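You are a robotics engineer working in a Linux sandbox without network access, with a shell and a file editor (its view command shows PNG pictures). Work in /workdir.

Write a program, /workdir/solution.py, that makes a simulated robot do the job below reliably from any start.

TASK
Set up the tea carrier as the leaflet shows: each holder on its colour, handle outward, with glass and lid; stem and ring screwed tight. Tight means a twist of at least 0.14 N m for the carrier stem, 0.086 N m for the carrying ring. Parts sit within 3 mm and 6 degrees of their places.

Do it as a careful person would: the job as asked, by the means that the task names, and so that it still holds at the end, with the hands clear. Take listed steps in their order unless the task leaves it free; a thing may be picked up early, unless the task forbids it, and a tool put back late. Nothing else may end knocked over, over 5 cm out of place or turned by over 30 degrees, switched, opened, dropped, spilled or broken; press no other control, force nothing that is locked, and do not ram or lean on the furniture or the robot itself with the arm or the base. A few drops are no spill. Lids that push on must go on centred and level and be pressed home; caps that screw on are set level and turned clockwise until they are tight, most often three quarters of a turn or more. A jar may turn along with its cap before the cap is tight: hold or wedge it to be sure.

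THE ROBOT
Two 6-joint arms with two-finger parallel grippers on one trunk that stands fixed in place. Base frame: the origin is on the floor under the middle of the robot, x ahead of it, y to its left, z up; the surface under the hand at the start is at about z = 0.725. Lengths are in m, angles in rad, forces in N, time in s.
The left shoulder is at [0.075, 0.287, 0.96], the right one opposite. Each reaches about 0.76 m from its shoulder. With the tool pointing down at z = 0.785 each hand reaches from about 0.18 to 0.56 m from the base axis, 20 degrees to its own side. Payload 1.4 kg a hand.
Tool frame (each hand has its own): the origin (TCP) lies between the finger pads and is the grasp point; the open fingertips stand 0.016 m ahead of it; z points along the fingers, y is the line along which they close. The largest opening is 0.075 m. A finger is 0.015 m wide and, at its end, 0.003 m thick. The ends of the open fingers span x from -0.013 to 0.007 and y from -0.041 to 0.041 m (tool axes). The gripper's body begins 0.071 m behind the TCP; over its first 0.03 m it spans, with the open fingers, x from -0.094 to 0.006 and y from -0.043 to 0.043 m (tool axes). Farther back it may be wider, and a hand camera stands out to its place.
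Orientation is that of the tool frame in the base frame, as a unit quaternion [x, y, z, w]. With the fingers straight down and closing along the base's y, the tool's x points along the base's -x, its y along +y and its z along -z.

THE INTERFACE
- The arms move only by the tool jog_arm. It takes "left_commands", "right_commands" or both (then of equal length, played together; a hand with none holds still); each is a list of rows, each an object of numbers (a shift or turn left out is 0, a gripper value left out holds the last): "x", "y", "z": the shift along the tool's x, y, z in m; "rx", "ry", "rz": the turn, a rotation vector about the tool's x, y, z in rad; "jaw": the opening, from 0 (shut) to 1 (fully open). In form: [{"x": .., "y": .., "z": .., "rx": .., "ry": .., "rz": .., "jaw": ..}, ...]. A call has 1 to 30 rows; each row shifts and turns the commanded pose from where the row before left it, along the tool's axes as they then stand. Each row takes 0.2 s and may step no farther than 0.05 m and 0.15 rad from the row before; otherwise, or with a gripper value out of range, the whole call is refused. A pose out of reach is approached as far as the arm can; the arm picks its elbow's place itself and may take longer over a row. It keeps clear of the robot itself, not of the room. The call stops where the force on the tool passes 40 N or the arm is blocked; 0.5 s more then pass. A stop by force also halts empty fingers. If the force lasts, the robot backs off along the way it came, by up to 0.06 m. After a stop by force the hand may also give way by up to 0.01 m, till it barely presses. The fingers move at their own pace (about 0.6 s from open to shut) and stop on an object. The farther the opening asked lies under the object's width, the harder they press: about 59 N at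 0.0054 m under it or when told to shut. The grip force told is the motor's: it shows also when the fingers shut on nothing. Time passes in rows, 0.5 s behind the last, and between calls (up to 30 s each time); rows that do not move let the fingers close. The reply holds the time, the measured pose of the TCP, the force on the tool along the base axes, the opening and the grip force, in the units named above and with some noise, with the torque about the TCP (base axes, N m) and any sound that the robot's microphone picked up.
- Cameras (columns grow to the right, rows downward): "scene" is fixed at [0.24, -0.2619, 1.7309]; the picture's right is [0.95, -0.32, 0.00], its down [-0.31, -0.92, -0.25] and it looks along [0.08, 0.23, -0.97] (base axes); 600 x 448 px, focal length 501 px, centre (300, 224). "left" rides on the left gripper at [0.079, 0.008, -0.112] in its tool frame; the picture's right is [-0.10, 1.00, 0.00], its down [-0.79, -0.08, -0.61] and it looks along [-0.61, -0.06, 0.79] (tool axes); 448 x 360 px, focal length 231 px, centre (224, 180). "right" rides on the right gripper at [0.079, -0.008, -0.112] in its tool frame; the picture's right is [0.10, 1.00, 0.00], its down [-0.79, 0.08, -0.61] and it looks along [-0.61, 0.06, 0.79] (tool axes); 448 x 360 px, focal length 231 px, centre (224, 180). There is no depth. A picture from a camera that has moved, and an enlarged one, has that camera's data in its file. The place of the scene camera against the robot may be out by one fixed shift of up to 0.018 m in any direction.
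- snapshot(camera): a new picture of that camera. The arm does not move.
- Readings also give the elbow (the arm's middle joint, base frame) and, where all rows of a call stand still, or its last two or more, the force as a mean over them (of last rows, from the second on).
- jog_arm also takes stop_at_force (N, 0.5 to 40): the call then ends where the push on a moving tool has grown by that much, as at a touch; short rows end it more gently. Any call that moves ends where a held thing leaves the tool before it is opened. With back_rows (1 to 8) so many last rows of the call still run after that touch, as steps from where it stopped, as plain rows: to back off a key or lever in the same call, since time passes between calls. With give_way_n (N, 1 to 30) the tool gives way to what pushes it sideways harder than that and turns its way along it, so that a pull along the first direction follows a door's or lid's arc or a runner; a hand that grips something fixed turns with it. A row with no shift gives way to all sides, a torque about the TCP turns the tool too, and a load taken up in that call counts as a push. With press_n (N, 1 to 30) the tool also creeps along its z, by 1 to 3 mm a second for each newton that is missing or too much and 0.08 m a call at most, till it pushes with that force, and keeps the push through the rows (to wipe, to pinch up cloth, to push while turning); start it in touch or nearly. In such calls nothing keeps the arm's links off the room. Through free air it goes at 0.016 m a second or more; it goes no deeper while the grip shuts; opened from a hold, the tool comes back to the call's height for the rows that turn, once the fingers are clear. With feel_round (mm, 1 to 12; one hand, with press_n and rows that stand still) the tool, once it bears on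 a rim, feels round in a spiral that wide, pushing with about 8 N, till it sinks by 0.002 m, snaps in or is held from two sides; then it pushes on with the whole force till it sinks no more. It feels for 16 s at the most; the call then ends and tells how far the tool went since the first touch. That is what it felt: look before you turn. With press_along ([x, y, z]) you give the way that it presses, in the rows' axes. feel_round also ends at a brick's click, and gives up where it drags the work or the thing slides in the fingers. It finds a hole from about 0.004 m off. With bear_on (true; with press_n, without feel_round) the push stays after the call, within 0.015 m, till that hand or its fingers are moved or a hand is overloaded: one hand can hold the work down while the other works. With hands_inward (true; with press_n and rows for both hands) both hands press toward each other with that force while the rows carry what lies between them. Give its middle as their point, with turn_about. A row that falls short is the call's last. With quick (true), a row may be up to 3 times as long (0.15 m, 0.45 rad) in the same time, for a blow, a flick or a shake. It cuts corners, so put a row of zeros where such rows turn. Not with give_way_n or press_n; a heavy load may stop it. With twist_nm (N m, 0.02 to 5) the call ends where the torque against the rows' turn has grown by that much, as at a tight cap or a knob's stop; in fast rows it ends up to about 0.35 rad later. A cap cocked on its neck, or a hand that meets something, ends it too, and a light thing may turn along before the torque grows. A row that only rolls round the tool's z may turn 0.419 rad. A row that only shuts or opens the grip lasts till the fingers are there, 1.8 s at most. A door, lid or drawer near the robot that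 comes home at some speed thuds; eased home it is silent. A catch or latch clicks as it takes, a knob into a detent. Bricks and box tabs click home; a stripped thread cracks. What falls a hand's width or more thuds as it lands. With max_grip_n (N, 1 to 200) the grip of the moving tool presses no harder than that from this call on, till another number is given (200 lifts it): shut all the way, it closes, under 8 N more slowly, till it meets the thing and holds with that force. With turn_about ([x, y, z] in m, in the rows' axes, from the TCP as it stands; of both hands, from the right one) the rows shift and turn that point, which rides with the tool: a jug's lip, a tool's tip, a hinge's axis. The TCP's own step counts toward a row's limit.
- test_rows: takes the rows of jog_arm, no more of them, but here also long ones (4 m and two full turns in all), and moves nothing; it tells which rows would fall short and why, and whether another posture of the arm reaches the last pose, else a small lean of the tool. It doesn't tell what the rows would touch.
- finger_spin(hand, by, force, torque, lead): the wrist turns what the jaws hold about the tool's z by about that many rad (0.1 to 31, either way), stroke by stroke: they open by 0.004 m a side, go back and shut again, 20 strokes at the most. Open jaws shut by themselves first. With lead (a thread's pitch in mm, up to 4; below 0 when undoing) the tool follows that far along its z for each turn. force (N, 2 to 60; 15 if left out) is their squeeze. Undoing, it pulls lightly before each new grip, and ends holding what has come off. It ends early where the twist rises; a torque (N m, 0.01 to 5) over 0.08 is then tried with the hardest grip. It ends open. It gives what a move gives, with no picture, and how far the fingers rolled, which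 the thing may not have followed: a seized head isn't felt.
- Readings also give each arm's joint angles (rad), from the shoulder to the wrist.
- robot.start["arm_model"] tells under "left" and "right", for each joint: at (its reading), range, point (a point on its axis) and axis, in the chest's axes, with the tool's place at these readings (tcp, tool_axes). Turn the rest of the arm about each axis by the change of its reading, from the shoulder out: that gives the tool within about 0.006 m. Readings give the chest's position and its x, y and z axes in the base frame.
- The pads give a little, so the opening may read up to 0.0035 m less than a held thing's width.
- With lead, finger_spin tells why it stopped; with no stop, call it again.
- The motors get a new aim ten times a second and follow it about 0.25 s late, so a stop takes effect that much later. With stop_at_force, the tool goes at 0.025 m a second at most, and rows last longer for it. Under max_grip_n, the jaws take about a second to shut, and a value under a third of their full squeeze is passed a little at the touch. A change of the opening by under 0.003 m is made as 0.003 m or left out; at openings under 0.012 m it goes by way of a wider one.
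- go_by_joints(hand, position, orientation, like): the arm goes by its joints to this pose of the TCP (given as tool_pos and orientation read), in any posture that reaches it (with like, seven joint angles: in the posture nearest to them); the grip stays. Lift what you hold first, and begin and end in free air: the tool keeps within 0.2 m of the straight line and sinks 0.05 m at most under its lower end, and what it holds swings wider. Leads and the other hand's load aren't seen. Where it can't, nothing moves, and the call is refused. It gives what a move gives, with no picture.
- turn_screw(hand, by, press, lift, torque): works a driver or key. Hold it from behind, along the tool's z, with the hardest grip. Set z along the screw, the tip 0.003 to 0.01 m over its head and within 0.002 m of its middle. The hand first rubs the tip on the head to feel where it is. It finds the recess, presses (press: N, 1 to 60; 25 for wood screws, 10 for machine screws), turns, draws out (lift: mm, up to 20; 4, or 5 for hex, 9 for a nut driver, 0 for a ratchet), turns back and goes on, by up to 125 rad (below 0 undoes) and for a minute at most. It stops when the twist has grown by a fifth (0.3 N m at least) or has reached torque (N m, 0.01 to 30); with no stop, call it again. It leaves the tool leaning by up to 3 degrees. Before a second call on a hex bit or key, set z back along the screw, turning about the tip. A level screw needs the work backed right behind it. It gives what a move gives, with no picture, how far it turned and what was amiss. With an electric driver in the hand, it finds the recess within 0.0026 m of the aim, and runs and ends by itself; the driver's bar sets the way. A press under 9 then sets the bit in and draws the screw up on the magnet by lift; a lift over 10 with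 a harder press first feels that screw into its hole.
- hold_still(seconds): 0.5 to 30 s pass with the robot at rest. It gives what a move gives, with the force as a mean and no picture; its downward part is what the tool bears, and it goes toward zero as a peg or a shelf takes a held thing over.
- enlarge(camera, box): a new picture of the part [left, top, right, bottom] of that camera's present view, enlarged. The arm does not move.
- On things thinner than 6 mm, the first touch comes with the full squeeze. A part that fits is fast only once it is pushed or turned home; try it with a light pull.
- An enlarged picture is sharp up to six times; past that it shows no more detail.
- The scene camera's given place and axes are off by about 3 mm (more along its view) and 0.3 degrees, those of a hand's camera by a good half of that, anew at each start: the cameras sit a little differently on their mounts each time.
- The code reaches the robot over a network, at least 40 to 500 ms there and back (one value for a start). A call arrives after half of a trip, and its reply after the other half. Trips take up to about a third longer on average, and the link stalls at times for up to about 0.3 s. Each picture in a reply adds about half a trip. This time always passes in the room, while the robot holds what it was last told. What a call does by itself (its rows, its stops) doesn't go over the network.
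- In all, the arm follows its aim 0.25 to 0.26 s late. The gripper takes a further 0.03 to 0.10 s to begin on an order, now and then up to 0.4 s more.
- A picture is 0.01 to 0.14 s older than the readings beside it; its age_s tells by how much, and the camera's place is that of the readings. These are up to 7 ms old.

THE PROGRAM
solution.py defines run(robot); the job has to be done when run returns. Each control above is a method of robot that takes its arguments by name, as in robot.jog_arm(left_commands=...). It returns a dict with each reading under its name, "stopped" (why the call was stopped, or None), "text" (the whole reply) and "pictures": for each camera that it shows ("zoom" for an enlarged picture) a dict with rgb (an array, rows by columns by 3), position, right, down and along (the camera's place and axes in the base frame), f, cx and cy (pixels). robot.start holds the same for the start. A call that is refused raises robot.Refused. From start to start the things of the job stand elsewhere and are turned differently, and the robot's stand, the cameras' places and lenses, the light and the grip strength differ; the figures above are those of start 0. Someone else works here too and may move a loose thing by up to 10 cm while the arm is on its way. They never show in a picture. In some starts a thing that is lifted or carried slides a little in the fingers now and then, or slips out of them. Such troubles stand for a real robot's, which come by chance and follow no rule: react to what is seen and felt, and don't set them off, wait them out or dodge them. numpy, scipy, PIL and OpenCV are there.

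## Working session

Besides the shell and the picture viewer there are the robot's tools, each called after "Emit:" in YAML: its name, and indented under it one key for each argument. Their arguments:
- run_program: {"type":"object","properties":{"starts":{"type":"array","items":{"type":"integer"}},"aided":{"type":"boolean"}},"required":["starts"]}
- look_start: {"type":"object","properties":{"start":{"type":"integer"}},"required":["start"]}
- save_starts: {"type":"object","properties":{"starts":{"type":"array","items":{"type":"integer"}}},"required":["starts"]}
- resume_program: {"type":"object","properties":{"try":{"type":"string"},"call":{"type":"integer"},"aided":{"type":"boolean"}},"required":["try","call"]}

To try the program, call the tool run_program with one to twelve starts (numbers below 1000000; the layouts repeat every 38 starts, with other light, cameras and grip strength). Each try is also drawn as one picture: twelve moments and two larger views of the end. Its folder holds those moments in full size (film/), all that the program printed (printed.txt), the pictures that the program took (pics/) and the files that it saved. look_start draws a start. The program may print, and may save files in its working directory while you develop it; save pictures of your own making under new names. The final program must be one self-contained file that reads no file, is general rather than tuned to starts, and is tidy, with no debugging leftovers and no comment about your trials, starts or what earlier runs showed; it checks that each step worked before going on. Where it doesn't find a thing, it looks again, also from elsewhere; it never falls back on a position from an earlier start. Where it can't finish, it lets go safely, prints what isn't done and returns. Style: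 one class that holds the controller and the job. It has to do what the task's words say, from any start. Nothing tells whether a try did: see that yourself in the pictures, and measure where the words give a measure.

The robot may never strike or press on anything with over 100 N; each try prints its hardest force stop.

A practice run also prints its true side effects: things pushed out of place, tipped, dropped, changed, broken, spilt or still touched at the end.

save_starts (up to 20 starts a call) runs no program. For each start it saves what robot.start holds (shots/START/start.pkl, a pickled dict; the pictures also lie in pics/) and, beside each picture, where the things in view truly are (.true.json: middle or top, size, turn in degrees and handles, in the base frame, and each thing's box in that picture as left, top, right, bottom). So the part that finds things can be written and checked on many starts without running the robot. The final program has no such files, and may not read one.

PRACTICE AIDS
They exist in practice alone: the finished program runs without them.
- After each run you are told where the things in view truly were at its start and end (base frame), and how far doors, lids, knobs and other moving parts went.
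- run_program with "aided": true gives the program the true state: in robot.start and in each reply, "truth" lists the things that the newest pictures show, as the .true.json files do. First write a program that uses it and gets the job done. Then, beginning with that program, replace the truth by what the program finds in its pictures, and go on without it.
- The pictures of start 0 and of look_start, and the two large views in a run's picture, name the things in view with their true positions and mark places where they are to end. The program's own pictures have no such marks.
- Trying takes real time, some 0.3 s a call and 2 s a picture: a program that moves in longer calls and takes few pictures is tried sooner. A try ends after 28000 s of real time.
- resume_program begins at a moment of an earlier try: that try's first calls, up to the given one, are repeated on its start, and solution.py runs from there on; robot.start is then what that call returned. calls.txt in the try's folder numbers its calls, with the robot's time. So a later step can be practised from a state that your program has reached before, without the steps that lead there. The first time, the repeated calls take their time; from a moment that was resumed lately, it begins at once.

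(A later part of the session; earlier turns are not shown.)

View /workdir/dev/m.png

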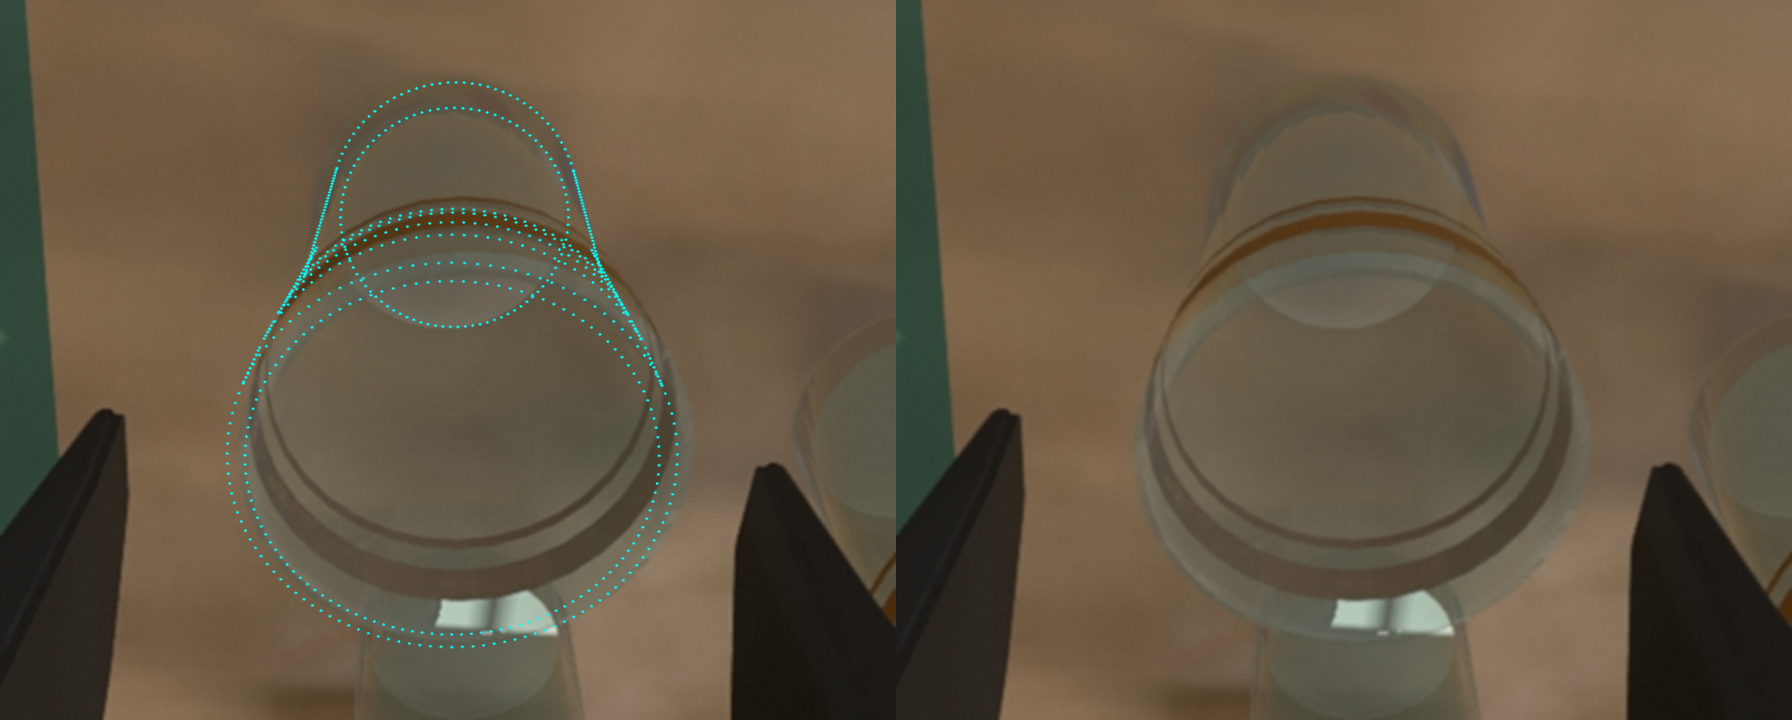

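```bash
cd /workdir; ls; ls src dev; wc -l src/*.py; cat solution.py; cat src/a_geometry.py src/b_shapes.py
```

```text
__pycache__
dev
pics
runs
shots
solution.py
src
start0
tea.py
dev:
__pycache__
brieflog.py
build.py
cal0.py
cal1.py
cal2.py
cal3.py
cal4.py
det1.py
det2.py
det3.py
det4.py
det5.py
ed.py
ekf1.py
exp.py
fit.py
fric.py
geo.py
lib.py
m.png
m1.png
m2.png
m3.png
mm.py
mon.sh
mont.py
mv.py
plan1.py
plan2.py
plan3.py
plot.py
shapes.py
strip.py
sum.py
sv.py
t1.py
t10.py
t11.py
t12.py
t13.py
t2.py
t3.py
t4.py
t5.py
t6.py
t7.py
t8.py
t9.py
tune.py
vis0.py
wrap.py

src:
a_geometry.py
b_shapes.py
c_pictures.py
d_room.py
e_filter.py
f_moving.py
g_survey.py
h_handling.py
i_job.py
z_end.py
  136 src/a_geometry.py
  113 src/b_shapes.py
  163 src/c_pictures.py
  110 src/d_room.py
  230 src/e_filter.py
  156 src/f_moving.py
  105 src/g_survey.py
  256 src/h_handling.py
   87 src/i_job.py
    3 src/z_end.py
 1359 total
import sys
sys.path.insert(0,'/workdir/dev')
from wrap import *
def run(robot):
    J=Dev(Counter(robot));t0=time.time()
    try: J.run()
    except Exception: J.say(traceback.format_exc());print(traceback.format_exc()[-400:])
    print('real %.0f cpu %.0f calls %d'%(time.time()-t0,time.process_time(),J.robot.n))
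"""Sets up the tea carrier as its leaflet shows, with the hand cameras as the only eyes.

One Kalman filter estimates the errors of both arms together with the pose of every part. Each
picture corrects it by matching the parts' outlines. Poses are 4 x 4 matrices, lengths are in m.
"""
from itertools import product
from types import SimpleNamespace as Item

import cv2
import numpy as np
from numpy.linalg import inv, norm
from scipy.linalg import block_diag
from scipy.spatial import Delaunay
from scipy.spatial.transform import Rotation

TABLE = 0.725
UP = np.array([0.0, 0.0, 1.0])
MM, DEGREE = 0.001, np.pi / 180


# ---------------------------------------------------------------- poses

def unit(vector):
    return vector / np.maximum(norm(vector, axis=-1, keepdims=True), 1e-12)


def wrap(angle):
    return (angle + np.pi) % (2 * np.pi) - np.pi


def heading(angle):
    return np.stack([np.cos(angle), np.sin(angle), 0 * angle], -1)


def bearing(vector):
    return np.arctan2(vector[..., 1], vector[..., 0])


def shift(position):
    position = np.asarray(position, float)
    pose = np.zeros(position.shape[:-1] + (4, 4)) + np.eye(4)
    pose[..., :3, 3] = position
    return pose


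def spin(axis, angle):
    """Turn about the x, y or z axis (0, 1, 2)."""
    pose = np.zeros(np.shape(angle) + (4, 4)) + np.eye(4)
    i, j = (axis + 1) % 3, (axis + 2) % 3
    pose[..., i, i] = pose[..., j, j] = np.cos(angle)
    pose[..., j, i], pose[..., i, j] = np.sin(angle), -np.sin(angle)
    return pose


def nudged(pose, change):
    """The pose shifted by change[:3] and turned about its own origin by change[3:]."""
    pose = pose.copy()
    pose[:3, 3] += change[:3]
    pose[:3, :3] = cv2.Rodrigues(np.array(change[3:], float))[0] @ pose[:3, :3]
    return pose


def change_between(start, end):
    return np.r_[end[:3, 3] - start[:3, 3], Rotation.from_matrix(end[:3, :3] @ start[:3, :3].T).as_rotvec()]


def aligned(axis):
    """The least turn that takes z to the axis."""
    side = np.cross(UP, axis)
    return nudged(np.eye(4), np.r_[0, 0, 0, unit(side) * np.arctan2(norm(side), axis[2])])


def moved(pose, points):
    return points @ np.swapaxes(pose[..., :3, :3], -1, -2) + (pose[..., None, :3, 3] if pose.ndim > 2 else pose[:3, 3])


def pointing(yaw, tilt):
    """Tool with its fingers down, tilted toward the heading yaw. The pads stay upright."""
    return spin(2, yaw) @ spin(1, np.pi - tilt)


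# ---------------------------------------------------------------- arm

SHOULDERS = {"left": (0.06, 0.3, 0.96), "right": (0.06, -0.3, 0.96)}
JOINT_AXES = [2, 1, 1, 1, 0, 2]
JOINT_OFFSETS = shift([(0, 0, 0), (0.02, 0, 0), (0, 0, 0.264), (0.245, 0, 0.06), (0, 0, -0.074), (0, 0, 0)])
WRIST_TO_TOOL = shift((-0.044, 0, -0.1663)) @ pointing(0, 0)
JOINT_LOW = np.array([-2.0, -1.536, -1.2, -3.106, -1.536, -2.059])
JOINT_HIGH = np.array([2.0, 2.059, 1.483, -0.035, 1.536, 2.059])
LINK_WEIGHTS = np.array([0.0, 14.0, 10.0, 4.5, 4.0, 7.0])


def links(joints):
    """Poses of the six links and the tool, from the shoulder."""
    chain = [np.eye(4)]
    for k, axis in enumerate(JOINT_AXES):
        chain.append(chain[-1] @ JOINT_OFFSETS[k] @ spin(axis, joints[..., k]))
    return np.stack(chain[1:] + [chain[-1] @ WRIST_TO_TOOL], -3)


def joints_for(tool):
    """Joint angles for tool poses. Beyond reach the elbow comes out straight."""
    wrist = tool @ inv(WRIST_TO_TOOL)
    swing = bearing(wrist[..., :3, 3])
    wrist = spin(2, -swing) @ wrist
    pitch = np.arctan2(wrist[..., 0, 2], wrist[..., 2, 2])
    out = wrist[..., 0, 3] - 0.02 + 0.074 * np.sin(pitch)
    up = wrist[..., 2, 3] + 0.074 * np.cos(pitch)
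    upper, fore = 0.264, np.hypot(0.245, 0.06)
    bend = np.arccos(np.clip((out ** 2 + up ** 2 - upper ** 2 - fore ** 2) / (2 * upper * fore), -1, 1))
    shoulder = np.arctan2(out, up) - np.arctan2(fore * np.sin(bend), upper + fore * np.cos(bend))
    elbow = bend - np.arctan2(0.245, 0.06)
    return np.stack([swing, shoulder, elbow, pitch - shoulder - elbow, -np.arcsin(np.clip(wrist[..., 1, 2], -1, 1)),
                     np.arctan2(wrist[..., 1, 0], wrist[..., 1, 1])], -1)


def joint_twists(chain):
    axes = chain[range(6), :3, JOINT_AXES]
    return np.c_[np.cross(chain[:6, :3, 3], axes), axes].T


def gravity_torques(joints):
    chain = links(joints)
    middles = (chain[:6, :3, 3] + chain[1:, :3, 3]) / 2
    loads = np.c_[np.tile(-UP, (6, 1)), np.cross(middles, -UP)] * LINK_WEIGHTS[:, None]
    return np.triu(joint_twists(chain).T @ loads.T).sum(1)


def gripper_hulls(opening):
    """Corners of both fingers and of the gripper's body, in the tool frame."""
    side = MM * np.array([(7, 3, 16), (-13, 3, 16), (7, 20, -60), (-40, 12, -25), (-60, 17, -45), (-94, 12, -60)])
    finger = np.vstack([side * [1, 0, 1], side]) + [0, opening / 2, 0]
    half = max(0.045, opening / 2 + 0.021)
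    return [finger, finger * [1, -1, 1], np.array(list(product((-0.094, 0.008), (-half, half), (-0.1, -0.06))))]


# ---------------------------------------------------------------- parts

def lathe(profile, at=(0, 0, 0), axis=UP, lines=(), clear=False):
    """A turned body. The profile is (radius, height) in mm, with the solid on its left."""
    profile = MM * np.array(profile, float)
    step = np.diff(profile, axis=0)
    return Item(profile=profile, normal=unit(np.c_[step[:, 1], -step[:, 0]]), lines=lines, clear=clear,
                pose=shift(MM * np.array(at)) @ aligned(np.array(axis, float)))


def wire(points, radius):
    points = np.array(points, float)
    return [lathe([(radius, 0), (radius, norm(b - a))], a, unit(b - a)) for a, b in zip(points, points[1:])]


COLOURS = ("red", "yellow", "green", "blue", "white")
SOCKETS = spin(2, np.arange(5) * 0.4 * np.pi) @ shift((0.066, 0, 0))
# The leaflet's order, and how high over the table each part sits in the end (mm).
SEAT_HEIGHTS = {"holder": 4.3, "glass": 8.2, "lid": 80, "stem": 8.2, "bowl": 133.2, "cover": 158.2, "ring": 178.2}
SOCKET = [(29, 3), (29, 4), (29, 12), (26, 12), (26, 4.3), (0, 4.3)]
LOOP = [(15.95 + 2.83 * np.cos(a), 2.83 * np.sin(a)) for a in np.linspace(0, 13 * np.pi / 6, 14)]
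SHAPES = {
    "tray": [lathe([(0, 0), (102, 0), (103.9, 12), (100.8, 12), (99, 4), (11.9, 4), (11.9, 8.2), (3, 8.2), (3, 16.6),
                    (1.9, 17.6), (0, 17.6)])] + [lathe(SOCKET, at / MM, lines=(1,)) for at in SOCKETS[:, :3, 3]],
    "holder": [lathe([(0, 0), (22.3, 0), (24, 1.7), (24, 36), (22.2, 36), (22.2, 2), (0, 2)])]
    + wire([(24, 0, 32), (37, 0, 32), (40, 0, 28.5), (39.5, 0, 19.5), (24, 0, 11.3)], 2),
    "glass": [lathe([(0, 0), (19.3, 0), (20.7, 40), (23.1, 58.3), (23.3, 59.9), (23.9, 64.1), (24.5, 69), (25.3, 78),
                     (23.3, 78), (17.5, 6), (0, 6)], lines=(3, 4, 5, 6), clear=True)],
    "lid": [lathe([(0, 0), (18, 0), (19, 6.2), (27, 6.2), (27, 8.2), (17, 11.2), (6.9, 13.5), (6.9, 25.5), (5.4, 27),
                   (0, 27)])],
    "bowl": [lathe([(0, 0), (24, 0), (28, 4), (28, 20.1), (28, 25), (28, 30), (24.9, 30), (24.9, 4), (7.5, 4),
                    (7.5, 23.1), (4.4, 23.1), (4.4, 0)], lines=(3, 4))],
    "cover": [lathe([(0, 0), (23, 0), (24, 5), (29, 5), (29, 8), (10, 8), (10, 20), (4.5, 20), (4.5, 0)])],
    "stem": [lathe([(0, 0), (10.9, 0), (10.9, 11.4), (10.9, 31.6), (8, 36), (5.4, 36), (5.4, 112), (14, 112),
                    (14, 125), (3.95, 125), (3.95, 166.6), (3, 168), (3, 179), (2, 180), (0, 180)])],
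    "block": [lathe([(11.5, 0), (28, 0), (28, 36), (11.5, 36), (11.5, 0)])],
    "ring": [lathe([(3.2, 8), (3.2, 1), (4.2, 0), (11, 0), (11, 12.8), (5.8, 17.8), (0, 17.8)], lines=(2,)),
             lathe(LOOP, (0, 0, 33), (0, 1, 0))],
}

PAINTS = {"red": ((0, 0.62), (0, 9)), "yellow": ((0.75, 0.97), (0, 0.76)), "green": ((1.15, 99), (0, 0.9)),
          "blue": ((0.9, 99), (1.2, 9)), "white": ((0.94, 1.08), (0.92, 1.08)), "copper": ((0.55, 0.83), (0.6, 0.92)),
          "clear": ((0.92, 1.7), (0.8, 1.05))}
# How a part shows from above: its circles (radius, height; mm) and where it has which paint.
LOOKS = {
    "bowl": Item(circles=[(28, 30), (24.9, 30), (7.5, 23), (4.4, 23)], coat=(26, 30, "white")),
    "holder": Item(circles=[(24, 36), (22.2, 36)], coat=(14, 36, None)),
    "cover": Item(circles=[(29, 8), (10, 20), (4.5, 20)], coat=(19, 8, "copper")),
    "lid": Item(circles=[(27, 8), (27, 8), (6.9, 23)], coat=(19, 8, "white")),
    "stem": Item(circles=[(11.5, 36), (9.8, 31)], coat=(5, 36, "yellow")),
    "glass": Item(circles=[(25.3, 78), (23.3, 78), (24.2, 66), (18.5, 0)], coat=(10, 0, "clear")),
    "ring": Item(circles=[(18.9, 8), (13.1, 8)], coat=(16, 8, "yellow")),
}
# How a part may rest on the table, from under the middle of its circles: turned, leaning in its block, or lying.
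TURNS = spin(2, np.arange(0, 360, 6) * DEGREE)
LEANS = np.array([spin(0, a) @ spin(1, b) for a, b in product(np.linspace(-5, 5, 5) * DEGREE, repeat=2)])
LYING = shift(6.3 * MM * UP) @ spin(1, 102.6 * DEGREE) @ spin(2, np.pi / 2) @ shift(-0.033 * UP)
ATTITUDES = {
    "holder": TURNS,
    "stem": shift(0.035 * UP) @ LEANS @ shift(-0.035 * UP),
    "ring": TURNS[::2] @ LYING,
}


def outline(body, eye, spacing):
    """Points and tangents of a turned body's corners and contours, seen from eye."""
    eye = moved(inv(body.pose), eye)
    reach, toward = norm(eye[:2]), bearing(eye)
    profile, normal = body.profile, body.normal
    points, tangents = [np.zeros((0, 3))], [np.zeros((0, 3))]
    for i, (r, z) in enumerate(profile[1:-1]):
        angle = np.linspace(0, 2 * np.pi, int(np.clip(2 * np.pi * r / spacing, 12, 120)), endpoint=False)
        facing = np.outer(reach * np.cos(angle - toward) - r, normal[i:i + 2, 0]) + normal[i:i + 2, 1] * (eye[2] - z) > 0
        marked = normal[i] @ normal[i + 1] < 0.6 or i + 1 in body.lines
        angle = angle[(facing[:, 0] != facing[:, 1]) | (marked & facing[:, 0])]
        points.append(r * heading(angle) + z * UP)
        tangents.append(heading(angle + np.pi / 2))
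    for start, end, (out, up) in zip(profile, profile[1:], normal):
        cosine = (start[0] - up * (eye[2] - start[1]) / max(out, 0.3)) / max(reach, 1e-6)
        if out > 0.3 and norm(end - start) > 2.5 * MM and abs(cosine) < 1:
            count = int(np.ceil(norm(end - start) / spacing))
            r, z = (start + np.outer((np.arange(count) + 0.5) / count, end - start)).T
            for angle in (toward + np.arccos(cosine), toward - np.arccos(cosine)):
                points.append(np.outer(r, heading(angle)) + np.outer(z, UP))
                tangents.append(np.tile(out * UP - up * heading(angle), (count, 1)))
    return moved(body.pose, np.vstack(points)), np.vstack(tangents) @ body.pose[:3, :3].T


def hidden_by(body, points, eye):
    """Which of the points the turned body hides from eye."""
    start = moved(inv(body.pose), points)[:, None]
    way = unit(moved(inv(body.pose), eye) - start)
    (r0, z0), (dr, dz) = body.profile[:-1].T, np.diff(body.profile, axis=0).T
    rise = np.where(abs(way[..., 2]) < 1e-4, 1e-4, way[..., 2])
    first, onward = (z0 - start[..., 2]) / rise, np.where(abs(dz) < 1e-7, 1e-7, dz) / rise
    base, drift = start[..., :2] + first[..., None] * way[..., :2], onward[..., None] * way[..., :2]
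    a, b, c = (drift ** 2).sum(-1) - dr ** 2, (base * drift).sum(-1) - r0 * dr, (base ** 2).sum(-1) - r0 ** 2
    square = b * b - a * c
    share = (np.multiply.outer([-1, 1], np.sqrt(np.maximum(square, 0))) - b) / np.where(a == 0, 1e-18, a)
    return ((square > 0) & (share >= 0) & (share <= 1) & (first + share * onward > 0.6 * MM)).any((0, 2))


def may_hide(body, points, eye):
    """Whether the body comes near the line from any of the points to eye."""
    low, high = body.profile.min(0), body.profile.max(0)
    middle = moved(body.pose, UP * (low[1] + high[1]) / 2) - eye
    return norm(np.cross(unit(points - eye), middle), axis=1).min() < np.hypot(high[0], (high[1] - low[1]) / 2) + 0.01


LEAST_SUPPORT = {kind: 0.2 for kind in SHAPES}
LEAST_MERIT = {kind: 0.3 for kind in SHAPES}
```

```bash
cd /workdir; cat src/c_pictures.py src/d_room.py src/e_filter.py
```

```text
# ---------------------------------------------------------------- pictures

def camera_pose(picture):
    pose = shift(picture["position"])
    pose[:3, :3] = Rotation.from_matrix(np.c_[picture["right"], picture["down"], picture["along"]]).as_matrix()
    return pose


def project(view, points):
    local = moved(inv(view.pose), points)
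    return local[..., :2] / np.maximum(local[..., 2:], 0.01) * view.f + view.centre


def sample(image, pixels):
    pixels = np.clip(pixels, -1e4, 1e4).astype(np.float32)
    values = cv2.remap(image, np.atleast_2d(pixels[..., 0]), np.atleast_2d(pixels[..., 1]), cv2.INTER_LINEAR)
    return values.reshape(pixels.shape[:-1] + image.shape[2:])


def edge_directions(tone, faint):
    """Doubled direction of the edges as two channels, of length 1 where they are well over faint."""
    dx, dy = (cv2.Scharr(tone, -1, 1 - k, k, scale=1 / 32) for k in (0, 1))
    xx, yy, xy = (np.einsum("ijk,ijk->ij", a, b) for a, b in ((dx, dx), (dy, dy), (dx, dy)))
    return np.dstack([xx - yy, 2 * xy]) / (xx + yy + faint ** 2)[..., None]


def doubled(normals):
    return np.stack([normals[..., 0] ** 2 - normals[..., 1] ** 2, 2 * normals[..., 0] * normals[..., 1]], -1)


def edges_in_view(view, kind, pose, screens):
    """Edge points and tangents, in its own frame, that the view should show of a part at this pose."""
    eye = moved(inv(pose), view.pose[:3, 3])
    spacing = max(1.2 * MM, 3 * norm(eye) / view.f)
    points, tangents = (np.vstack(part) for part in zip(*[outline(body, eye, spacing) for body in SHAPES[kind]]))
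    placed = moved(pose, points)
    shown = sample(view.free, project(view, placed)) > 0
    for bodies, where, seen_from in ((SHAPES[kind], points, eye), (screens, placed, view.pose[:3, 3])):
        for body in bodies:
            if shown.any() and not body.clear:
                shown[shown] = ~hidden_by(body, where[shown], seen_from)
    return Item(points=points[shown], tangents=tangents[shown])


def pixels_of(view, edges, pose):
    """Pixels and normals of a part's edges."""
    pixels = project(view, moved(pose, edges.points))
    along = project(view, moved(pose, edges.points + 0.1 * MM * edges.tangents)) - pixels
    return pixels, unit(along)[:, ::-1] * [-1, 1]


def best_offset(view, pixels, normals, spread):
    """The shift in the picture that lays an outline on edges best, and how well it does."""
    reach = int(np.clip(3 * spread, 2, 60))
    low, high = np.round(pixels.min(0)).astype(int), np.round(pixels.max(0)).astype(int)
    stencil = np.zeros((*(high - low + 1)[::-1], 2), np.float32)
    np.add.at(stencil, tuple((np.round(pixels).astype(int) - low).T[::-1]), doubled(normals) / len(pixels))
    field = np.pad(view.edges, ((reach, reach), (reach, reach), (0, 0)))
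    score = cv2.matchTemplate(field[low[1]:high[1] + 2 * reach + 1, low[0]:high[0] + 2 * reach + 1], stencil, cv2.TM_CCORR)
    offsets = np.dstack(np.meshgrid(*[np.arange(-reach, reach + 1)] * 2))
    best = np.argmax(score - 0.015 * (offsets ** 2).sum(-1) / spread ** 2)
    return offsets.reshape(-1, 2)[best], score.flat[best]


def nearest_edges(view, pixels, normals, spread):
    """Offset along the normals to the likeliest picture edge, and that edge's weight."""
    steps = np.arange(-np.ceil(2 * spread) - 1, np.ceil(2 * spread) + 1.1, 0.5)
    line = pixels[:, None] + steps[:, None] * normals[:, None]
    rows = [sample(view.tone, line + side * normals[:, None, ::-1] * [-1, 1]) for side in (-1.2, 0, 1.2)]
    mean = sum(rows) / 3
    across = norm(mean[:, 2:] - mean[:, :-2], axis=2)
    before, peak, after, steps = across[:, :-2], across[:, 1:-1], across[:, 2:], steps[2:-2]
    strength = np.maximum(peak - 0.6 * norm(rows[2] - rows[0], axis=2)[:, 2:-2], 0)
    weight = np.where((peak >= before) & (peak > after), strength / (strength + 0.025), 0)
    best = np.arange(len(pixels)), (weight * np.exp(-0.5 * (steps / spread) ** 2)).argmax(1)
    offset = steps + 0.25 * (before - after) / np.minimum(before - 2 * peak + after, -1e-9)
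    return np.clip(offset[best], -3 * spread, 3 * spread), weight[best]


def level_grid(low, high, cell, height):
    x, y = np.meshgrid(np.arange(low[0], high[0], cell), np.arange(low[1], high[1], cell))
    return np.dstack([x, y, np.full(x.shape, TABLE + height)])


def tray_by_colour(view):
    """The tray's rough pose, from the triangle of its red, green and blue sockets."""
    cell = 3 * MM
    grid = level_grid((0.05, -0.5), (0.75, 0.5), cell, 8 * MM)
    pixels = project(view, grid)
    tone = sample(view.tone, pixels) * sample(view.free, pixels)[..., None]
    purity = (tone - np.maximum(np.roll(tone, 1, 2), np.roll(tone, 2, 2))) / (tone + 0.1)
    purity = cv2.blur(np.clip(purity / np.float32([0.35, 0.22, 0.25]), 0, 1), (15, 15))
    best = Item(score=0.45, pose=None)
    for yaw in np.arange(0, 360, 3) * DEGREE:
        steps = np.round((spin(2, yaw) @ SOCKETS[[0, 2, 3]])[:, 1::-1, 3] / cell).astype(int)
        seen = np.array([np.roll(purity[..., k], -step, (0, 1)) for k, step in enumerate(steps)])
        score = (seen.min(0) + seen.mean(0)) / 2 * (seen.min(0) > 0.4)
        if score.max() > best.score:
            best = Item(score=score.max(), pose=shift(grid.reshape(-1, 3)[score.argmax()] - 8 * MM * UP) @ spin(2, yaw))
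    return best.pose


def from_above(views, low, high, height):
    """Mean tone and edge directions of the views, laid on a level plane in cells of 1 mm."""
    size = np.ceil((np.array(high) - low) / MM).astype(int)
    total = np.zeros((size[1], size[0], 6), np.float32)
    coarse = level_grid(low, high, 0.01, height)
    for view in views:
        rows, columns = np.nonzero(sample(view.free, project(view, coarse)))
        if len(rows):
            first, last = np.maximum([columns.min() - 1, rows.min() - 1], 0) * 10, np.minimum(np.array([columns.max() + 1, rows.max() + 1]) * 10, size)
            plane = inv(view.pose) @ shift(np.r_[low + first * MM, TABLE + height])
            lens = np.array([[view.f, 0, view.centre[0]], [0, view.f, view.centre[1]], [0, 0, 1]])
            warp = lens @ (plane[:3, [0, 1, 3]] * [MM, MM, 1])
            tone, free = (cv2.warpPerspective(image, warp, (last - first).tolist(), flags=cv2.INTER_LINEAR | cv2.WARP_INVERSE_MAP)
                          for image in (view.tone, view.free))
            layers = np.dstack([tone, edge_directions(tone, 0.008), np.ones_like(free)])
            total[first[1]:last[1], first[0]:last[0]] += layers * free[..., None]
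    return total[..., :3] / (total[..., 5:] + 1e-6), total[..., 3:5] / np.maximum(total[..., 5:], 1)


def circle_kernel(radius):
    offsets = np.dstack(np.meshgrid(*[np.arange(-int(radius) - 2, int(radius) + 3)] * 2))
    band = np.maximum(1 - abs(norm(offsets, axis=2) - radius), 0)
    return band / band.sum(), doubled(unit(offsets))


def circle_score(edges, radius):
    """How well the edges round each cell follow a circle of that radius (in cells)."""
    band, directions = circle_kernel(radius)
    return sum(cv2.filter2D(edges[..., k], -1, band * directions[..., k]) for k in (0, 1))


def painted(tone, paint):
    """How well each cell's colour lies within the paint's ranges of green to red and of blue to green."""
    ratios = (tone[..., 1:] + 0.01) / (tone[..., :2] + 0.01)
    low, high = np.array(PAINTS[paint], np.float32).T
    return np.clip(1 + np.minimum(ratios - low, high - ratios).min(-1) / 0.05, 0, 1) * (tone.max(-1) > 0.05)


def leaflet_foot(tone, low, tray):
    """Pose of the middle of the leaflet's lower edge: the start of a wide white sheet beyond the tray."""
    white, best = painted(tone, "white"), Item(score=60, pose=None)
    for yaw in np.arange(-30, 31) * DEGREE:
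        frame = shift(tray) @ spin(2, yaw)
        grid = moved(frame, level_grid((0.1, -0.5), (0.55, 0.5), 2 * MM, -TABLE))
        strip = sample(white, (grid[..., :2] - low) / MM)
        step = np.roll(cv2.blur(strip, (9, 1)), -6, 1) - np.roll(cv2.blur(strip, (5, 1)), 3, 1)
        score = cv2.blur(step, (1, 211), borderType=cv2.BORDER_CONSTANT) * 211
        if score.max() > best.score:
            best = Item(score=score.max(), pose=shift(grid.reshape(-1, 3)[score.argmax()]) @ spin(2, yaw))
    return best.pose


def peaks(score, count, apart):
    """Columns and rows of the highest peaks."""
    score, found = score.copy(), []
    for _ in range(count):
        found.append(cv2.minMaxLoc(score)[3])
        cv2.circle(score, found[-1], apart, -9, -1)
    return found


# ---------------------------------------------------------------- room to move

def cylinder(low, high, radius, pose=np.eye(4)):
    return Item(pose=pose @ shift(MM * UP * (low + high) / 2), half=MM * np.array([radius, (high - low) / 2]))


def box(low, high, pose=np.eye(4)):
    return Item(pose=pose @ shift(MM * np.add(low, high) / 2), half=MM * np.subtract(high, low) / 2)


SOLIDS = {
    "tray": [cylinder(0, 12, 104), cylinder(12, 18, 4)],
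    "holder": [cylinder(0, 36, 24), box((24, -3, 10), (42, 3, 35))],
    "glass": [cylinder(0, 40, 21), cylinder(40, 78, 25.5)],
    "lid": [cylinder(0, 9, 27), cylinder(9, 12, 17), cylinder(12, 27, 7)],
    "bowl": [cylinder(0, 30, 28)],
    "cover": [cylinder(0, 8, 29), cylinder(8, 20, 10)],
    "stem": [cylinder(0, 36, 11), cylinder(36, 112, 5.5), cylinder(112, 125, 14), cylinder(125, 180, 4)],
    "ring": [cylinder(0, 12, 11.2), cylinder(-3, 3, 19, shift((0, 0, 0.033)) @ spin(0, np.pi / 2))],
    "block": [cylinder(0, 38, 43)],
    "leaflet": [box((0, -215, -150), (305, 215, 2), spin(1, -60 * DEGREE))],
}
STAND = [box((-200, -435, 797), (174, 435, 863))] + [cylinder(-100, 260, 75, shift(at)) for at in SHOULDERS.values()]


def gripper_balls(opening):
    """Balls (x, y, z, radius) that enclose the gripper and its camera, in the tool frame."""
    finger = []
    for z in (16, 11, 5, -2, -10, -19, -29, -39, -50, -60):
        back = np.interp(z, (-60, -45, -25, 16), (-94, -60, -40, -13))
        for x in np.linspace(7, back, int((7 - back) / (14 - z / 2.5)) + 3):
            finger += [(x, opening / MM / 2 + y, z, 0) for y in (0, 3 + (16 - z) * 17 / 76)]
    body = [(x, y, -88, 17) for x, y in product((-80, -56, -32, -8), (-36, -12, 12, 36))]
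    wrist = [(-44, 0, -125, 32), (-44, 0, -160, 32), (-44, 0, -200, 38), (-100, 0, -190, 42), (-80, 0, -120, 22)]
    camera = [(79, -12, -112, 15), (79, 12, -112, 15)] + [(x, 0, -112, 8) for x in (0, 15, 30, 45, 60)]
    return MM * np.vstack([finger, np.array(finger) * [1, -1, 1, 1], body, wrist, camera])


def surface_points(solids):
    points = []
    for solid in solids:
        if len(solid.half) == 3:
            local = np.array(list(product((-1, 1), repeat=3))) * solid.half
        else:
            rim = solid.half[0] * heading(np.arange(0, 6.28, min(0.8, 0.01 / solid.half[0])))
            local = np.vstack([rim + z * UP for z in np.linspace(-1, 1, int(solid.half[1] / 0.01) + 2) * solid.half[1]])
        points.append(moved(solid.pose, local))
    return np.vstack(points)


def distance_to(solids, points, far=0.05):
    """Distance from each point to the nearest solid, negative inside. Points come in rows of near neighbours."""
    least = np.full(points.shape[:-1], far + 0.045)
    low, high = points.min(-2), points.max(-2)
    for solid in solids:
        middle = solid.pose[:3, 3]
        near = norm(np.clip(middle, low, high) - middle, axis=-1) < norm(solid.half) + far + 0.045
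        if near.any():
            local = abs((points[near] - middle) @ solid.pose[:3, :3])
            if len(solid.half) == 2:
                local = np.stack([np.hypot(local[..., 0], local[..., 1]), local[..., 2]], -1)
            beyond = local - solid.half
            least[near] = np.minimum(least[near], norm(np.maximum(beyond, 0), axis=-1) + np.minimum(beyond.max(-1), 0))
    return least


# ---------------------------------------------------------------- grasps

YAWS, TILTS = np.arange(0, 360, 10) * DEGREE, np.arange(-35, 66, 5) * DEGREE
TURNED = np.add.outer(range(len(YAWS)), range(len(YAWS))) % len(YAWS)
CLOCKWISE = TURNED[-np.arange(19)]
RISE = 0.045
LEAST_SLIDE = DEGREE * np.array([0.6, 1.5, 1.5, 1.5, 1.2, 1.2])


def grip_for(kind, tips, top, width, widest, depth, press=4, proud=3, rest=np.eye(4), yaws=range(len(YAWS))):
    """The grasps of a part that has the pose rest on the table, by yaw and tilt.

    In mm: to what height the fingertips reach down from what top, the part's width there and at most above,
    how deep it sinks into its place, how far it is pressed on, and how proud of its seat it may seem to stop."""
    bite = MM * np.c_[-3 + 7 * np.clip(TILTS / 0.8, -1, 1), 0 * TILTS, 12 + 0 * TILTS]
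    poses = pointing(*np.meshgrid(YAWS, TILTS, indexing="ij")) @ shift(-bite)
    lowest = moved(poses, MM * np.array([(7, 0, 16), (-13, 0, 16)]))[..., 2].min(-1)
    poses[..., 2, 3] += tips * MM - lowest
    poses = inv(rest) @ poses
    balls = np.vstack([gripper_balls((widest + more) * MM) for more in (6, 16)])
    gaps = (distance_to(SOLIDS[kind], moved(poses, balls[:, :3])) - balls[:, 3]).min(-1)
    usable = (gaps > 2 * MM) & np.isin(range(len(YAWS)), yaws)[:, None]
    return Item(poses=poses, costs=np.where(usable, (TILTS / 0.6) ** 2, np.inf), rest=rest, width=width * MM,
                height=moved(inv(rest), (tips + 8) * MM * UP)[2], hover=(top - tips + 4) * MM,
                wide=(widest + 16) * MM, loose=(widest + 8) * MM, depth=depth * MM, press=press * MM, proud=proud * MM,
                axis=abs(rest[2, :3]).argmax())


GRIPS = {
    "holder": grip_for("holder", 15, 36, 48, 48, 8),
    "glass": grip_for("glass", 54, 78, 49, 51, 32, proud=6),
    "lid": grip_for("lid", 15.5, 27, 14, 14, 2.5, press=1.5, proud=3.5),
    "stem": grip_for("stem", 109, 125, 28, 28, 5.5),
    "bowl": grip_for("bowl", 8, 30, 56, 56, 55),
    "cover": grip_for("cover", 10.5, 20, 20, 20, 30),
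    "ring": grip_for("ring", 0.5, 24, 38, 38, 6, rest=LYING),
}
# Of the parts that screw on: the grasps for turning, how high over its seat the thread starts, and the twist to
# reach (N m). The ring is best taken by its flat faces, square or a little ahead, else across its loop.
THREADS = {
    "stem": Item(grip=GRIPS["stem"], start=4 * MM, twist=0.27),
    "ring": Item(grip=grip_for("ring", 25, 52, 38, 38, 0, yaws=(0, 9, 15, 16, 17, 18, 27, 33, 34, 35)), start=5 * MM, twist=0.22),
}
THREADS["ring"].grip.costs[[9, 27]] += 1.5
# ---------------------------------------------------------------- the job

def spreads(across, height, lean, yaw):
    """Standard deviations of a pose, from mm and degrees."""
    return np.array([across * MM, across * MM, height * MM, lean * DEGREE, lean * DEGREE, yaw * DEGREE])


# Spread of each joint's error: offset, give per N m, half its play, and what varies with posture.
JOINT_ERRORS = DEGREE * np.array([[1.5, 1.5, 1.5, 3.0, 3.0, 3.0], [0.0, 0.1, 0.15, 0.6, 0.6, 0.3],
                                  [0.15, 0.03, 0.03, 0.05, 0.1, 0.1], [0.04, 0.05, 0.07, 0.08, 0.08, 0.08]])
WIDEST = 0.075
ROUGH, FINE = (8, 6, 4, 3, 2, 1.5, 1, 1), (3, 2, 1.5, 1, 1)
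SIGHT = np.array([-np.sin(0.28), 0, np.cos(0.28)])


class TeaCarrierJob:
    def __init__(self, robot):
        self.robot, self.random = robot, np.random.default_rng(0)
        self.state, self.covariance = np.zeros(0), np.zeros((0, 0))
        self.arms = [self.add_arm(name) for name in SHOULDERS]
        self.note(robot.start)
        for arm in self.arms:
            picture = robot.start["pictures"][arm.name]
            arm.lens = Item(f=picture["f"], centre=np.array([picture["cx"], picture["cy"]]),
                            size=np.array(np.shape(picture["rgb"])[1::-1]))
            arm.camera = self.add_frame(arm, inv(arm.reading) @ camera_pose(picture), spreads(1.5, 1.5, 0.2, 0.2))
            arm.grip = self.add_frame(arm, np.eye(4), np.zeros(6))
        self.things, self.footings, self.surveys = [], [], 0
        self.tray, self.leaflet, self.block = map(self.add_thing, ("tray", "leaflet", "block"))
        self.parts = []
        for kind, height in SEAT_HEIGHTS.items():
            seats = zip(COLOURS, SOCKETS) if kind in ("holder", "glass", "lid") else [(None, np.eye(4))]
            self.parts += [self.add_thing(kind, colour, shift(height * MM * UP) @ seat) for colour, seat in seats]
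        self.stem, self.ring = self.parts[15], self.parts[18]

    # ------------------------------------------------------------ estimate

    def add_unknowns(self, spread):
        self.state = np.r_[self.state, 0 * spread]
        self.covariance = block_diag(self.covariance, np.diag(spread ** 2))
        return slice(len(self.state) - len(spread), len(self.state))

    def add_frame(self, parent, pose, spread, **more):
        return Item(parent=parent, pose=pose, slot=self.add_unknowns(spread), joints=None, **more)

    def add_arm(self, name):
        return Item(name=name, parent=self.add_frame(None, shift(SHOULDERS[name]), spreads(4, 4, 0.3, 0.1)),
                    slot=self.add_unknowns(JOINT_ERRORS.ravel()), joints=None, play=np.zeros(6), held=None, parked=False)

    def add_thing(self, kind, colour=None, seat=None):
        self.things.append(self.add_frame(None, np.eye(4), np.zeros(6), kind=kind, colour=colour, seat=seat, found=False,
                                          done=False, support=0.0, name="%s for the %s place" % (kind, colour) if colour else kind))
        return self.things[-1]

    def known(self):
        return [thing for thing in self.things if thing.found]

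    def reset(self, frame, parent, pose, spread):
        """Starts afresh on a frame's pose, which is given relative to the parent."""
        frame.parent, frame.pose = parent, pose
        self.state[frame.slot] = self.covariance[frame.slot] = self.covariance[:, frame.slot] = 0
        self.loosen(frame, spread)

    def loosen(self, frame, spread):
        self.covariance[frame.slot, frame.slot] += np.diag(spread ** 2)

    @staticmethod
    def error_terms(arm, joints):
        return np.hstack([np.eye(6), np.diag(gravity_torques(joints)), np.diag(arm.play), np.eye(6)])

    def pose(self, frame, within=None):
        """A frame's pose in the room or within another frame. An arm's frame is its tool."""
        if frame is None:
            return np.eye(4)
        own = nudged(frame.pose, self.state[frame.slot]) if frame.joints is None else links(self.true_joints(frame))[-1]
        pose = self.pose(frame.parent) @ own
        return pose if within is None else inv(self.pose(within)) @ pose

    def twist_slope(self, frame):
        """How a frame's twist in the room depends on the unknowns."""
        if frame is None:
            return np.zeros((6, len(self.state)))
        above, slope = self.pose(frame.parent), self.twist_slope(frame.parent)
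        if frame.joints is None:
            axes = above[:3, :3]
            slope[:, frame.slot] = np.block([[axes, np.cross(self.pose(frame)[:3, 3], axes.T).T], [0 * axes, axes]])
        else:
            slope[:, frame.slot] = joint_twists(above @ links(self.true_joints(frame))) @ frame.terms
        return slope

    def slope_between(self, frame, other):
        """How the frame's shift and turn against the other depend on the unknowns."""
        slope = self.twist_slope(frame) - self.twist_slope(other)
        slope[:3] += np.cross(slope[3:].T, self.pose(frame)[:3, 3]).T
        return slope

    def suggest(self, frame, other, pose, spread):
        """Corrects the estimate by word that the frame, as judged from the other, has this pose in the room."""
        slope = self.slope_between(frame, other)
        link = self.covariance @ slope.T
        gain = link @ inv(slope @ link + np.diag(spread ** 2))
        self.state += gain @ change_between(self.pose(frame), pose)
        self.covariance -= gain @ link.T

    def note(self, reply):
        """Takes in the readings of a reply."""
        self.reply = reply
        for arm in self.arms:
            arm.reading = shift(reply[arm.name + "_tool_pos"])
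            arm.reading[:3, :3] = Rotation.from_quat(reply[arm.name + "_orientation"]).as_matrix()
            arm.opening = reply[arm.name + "_opening"]
            joints = joints_for(inv(arm.parent.pose) @ arm.reading)
            step = joints - (joints if arm.joints is None else arm.joints)
            arm.play = np.clip(arm.play + step / [0.002, 0.01, 0.01, 0.01, 0.01, 0.01], -1, 1)
            arm.joints, arm.terms = joints, self.error_terms(arm, joints)
            kept, varying = np.exp(-norm(step) / 0.3), np.arange(arm.slot.stop - 6, arm.slot.stop)
            self.state[varying] *= kept
            self.covariance[varying] *= kept
            self.covariance[:, varying] *= kept
            self.covariance[varying, varying] += (1 - kept ** 2) * JOINT_ERRORS[-1] ** 2

    # ------------------------------------------------------------ seeing

    def picture(self, arm, middle=None, zoom=1.0):
        """A view from the arm's camera, enlarged round the pixel middle."""
        if zoom < 1.1:
            return self.make_view(arm, self.robot.snapshot(camera=arm.name)["pictures"][arm.name])
        half = arm.lens.size / zoom / 2
        middle = np.clip(middle, half, arm.lens.size - half)
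        reply = self.robot.enlarge(camera=arm.name, box=np.r_[middle - half, middle + half].tolist())
        return self.make_view(arm, reply["pictures"]["zoom"])

    def make_view(self, arm, picture):
        tone = cv2.GaussianBlur(np.sqrt(np.asarray(picture["rgb"], np.float32) / 255), (0, 0), 0.7)
        view = Item(arm=arm, tone=tone, f=picture["f"], centre=np.array([picture["cx"], picture["cy"]]) - 0.5,
                    pose=self.pose(arm.camera, arm), free=np.zeros(tone.shape[:2], np.uint8))
        view.free[3:-3, 3:-3] = 1
        for hull in gripper_hulls(arm.opening):
            margins = np.vstack([hull + 1.5 * MM * side for side in np.r_[np.eye(3), -np.eye(3)]])
            cv2.fillConvexPoly(view.free, cv2.convexHull(project(view, margins).astype(np.int32)), 0)
        view.edges = edge_directions(tone, 0.008) * view.free[..., None]
        view.pose = self.pose(arm.camera)
        return view

    def screens(self, view, thing):
        """The opaque bodies of other things that may stand between the thing and the camera."""
        eye, corners = view.pose[:3, 3], moved(self.pose(thing), surface_points(SOLIDS[thing.kind]))
        bodies = [Item(**{**vars(body), "pose": pose @ body.pose}) for other in self.known() if other is not thing
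                  for pose in [self.pose(other)] for body in SHAPES.get(other.kind, ()) if not body.clear]
        return [body for body in bodies if may_hide(body, corners, eye)]

    def trace(self, view, thing):
        return Item(thing=thing, **vars(edges_in_view(view, thing.kind, self.pose(thing), self.screens(view, thing))))

    def lay_over(self, view, trace):
        """Puts a trace where the present estimate has it in the picture."""
        trace.pose = self.pose(trace.thing)
        trace.slope = self.slope_between(trace.thing, view.arm.camera)
        trace.range = norm(trace.pose[:3, 3] - view.pose[:3, 3])
        trace.pixels, trace.normals = pixels_of(view, trace, trace.pose)

    def weigh(self, view, trace, offset, spread):
        """What the picture's edges tell about a trace's pose: information, pull, and the noise of the whole."""
        found, weight = nearest_edges(view, trace.pixels + offset, trace.normals, spread)
        trace.support = np.mean(weight * np.exp(-0.5 * found ** 2))
        weight = weight / np.hypot(1, found / spread) / (0.7 + spread)
        points = moved(trace.pose, trace.points)
        local = moved(inv(view.pose), points)
        gradient = np.c_[trace.normals, -(trace.normals * local[:, :2]).sum(1) / local[:, 2]] * view.f / local[:, 2:]
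        gradient = gradient @ view.pose[:3, :3].T
        rows = np.c_[gradient, np.cross(points - trace.pose[:3, 3], gradient)] * weight[:, None]
        size = points.std(0).max() + MM
        depth = (trace.pose[:3, 3] - view.pose[:3, 3]) * 0.1 * MM / size
        noise = np.diag(np.repeat([0.1 * MM, 0.15 * MM / size], 3) ** 2)
        noise[:3, :3] += np.outer(depth, depth)
        return rows.T @ rows, rows.T @ ((found + trace.normals @ offset) * weight), noise

    def match(self, view, things, rounds=FINE):
        """Corrects the estimate by a view. Each thing's support tells how well the picture shows it."""
        before = self.state.copy()
        for thing in things:
            thing.support = 0.0
        traces = [trace for trace in (self.trace(view, thing) for thing in things) if len(trace.points) >= 15]
        for count, spread in enumerate(rounds):
            if not traces:
                break
            facts = []
            for trace in traces:
                self.lay_over(view, trace)
                offset = np.zeros(2)
                if count == 0:
                    doubt = np.sqrt(np.trace(trace.slope[:3] @ self.covariance @ trace.slope[:3].T) / 2)
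                    offset = best_offset(view, trace.pixels, trace.normals, doubt * view.f / trace.range + 0.5)[0]
                facts.append(self.weigh(view, trace, offset, spread))
            slope = np.vstack([trace.slope for trace in traces])
            informations, pulls, noises = zip(*facts)
            information, link = block_diag(*informations), self.covariance @ slope.T
            gain = link @ inv(np.eye(len(slope)) + information @ (slope @ link + block_diag(*noises)))
            self.state = before + gain @ (np.concatenate(pulls) + information @ slope @ (self.state - before))
            view.pose = self.pose(view.arm.camera)
        seen = [trace for trace in traces if trace.support > LEAST_SUPPORT[trace.thing.kind]]
        if len(seen) < len(traces):
            self.state = before
            view.pose = self.pose(view.arm.camera)
            worst = min(traces, key=lambda trace: trace.support / LEAST_SUPPORT[trace.thing.kind])
            return self.match(view, [trace.thing for trace in traces if trace is not worst], rounds)
        if seen:
            covariance = self.covariance - gain @ information @ link.T
            self.covariance = (covariance + covariance.T) / 2
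        for trace in seen:
            trace.thing.support = trace.support
        return seen

    def follow(self, view, things, frame, spread, doubt=0.12):
        """Matches things that ride on a frame which may have shifted by about spread. Returns whether any shows."""
        state, covariance, outcomes = self.state, self.covariance, []
        for share, rounds in ((0, FINE), (1, ROUGH)):
            self.state, self.covariance = state.copy(), covariance.copy()
            self.loosen(frame, share * spread)
            view.pose = self.pose(view.arm.camera)
            seen = self.match(view, things, rounds)
            outcomes.append(Item(worth=sum(trace.support * len(trace.points) for trace in seen) * (1 - doubt * share),
                                 state=self.state, covariance=self.covariance, supports=[thing.support for thing in things]))
        best = max(outcomes, key=lambda outcome: outcome.worth)
        self.state, self.covariance = best.state, best.covariance
        view.pose = self.pose(view.arm.camera)
        for thing, support in zip(things, best.supports):
            thing.support = support
        return best.worth > 0
```

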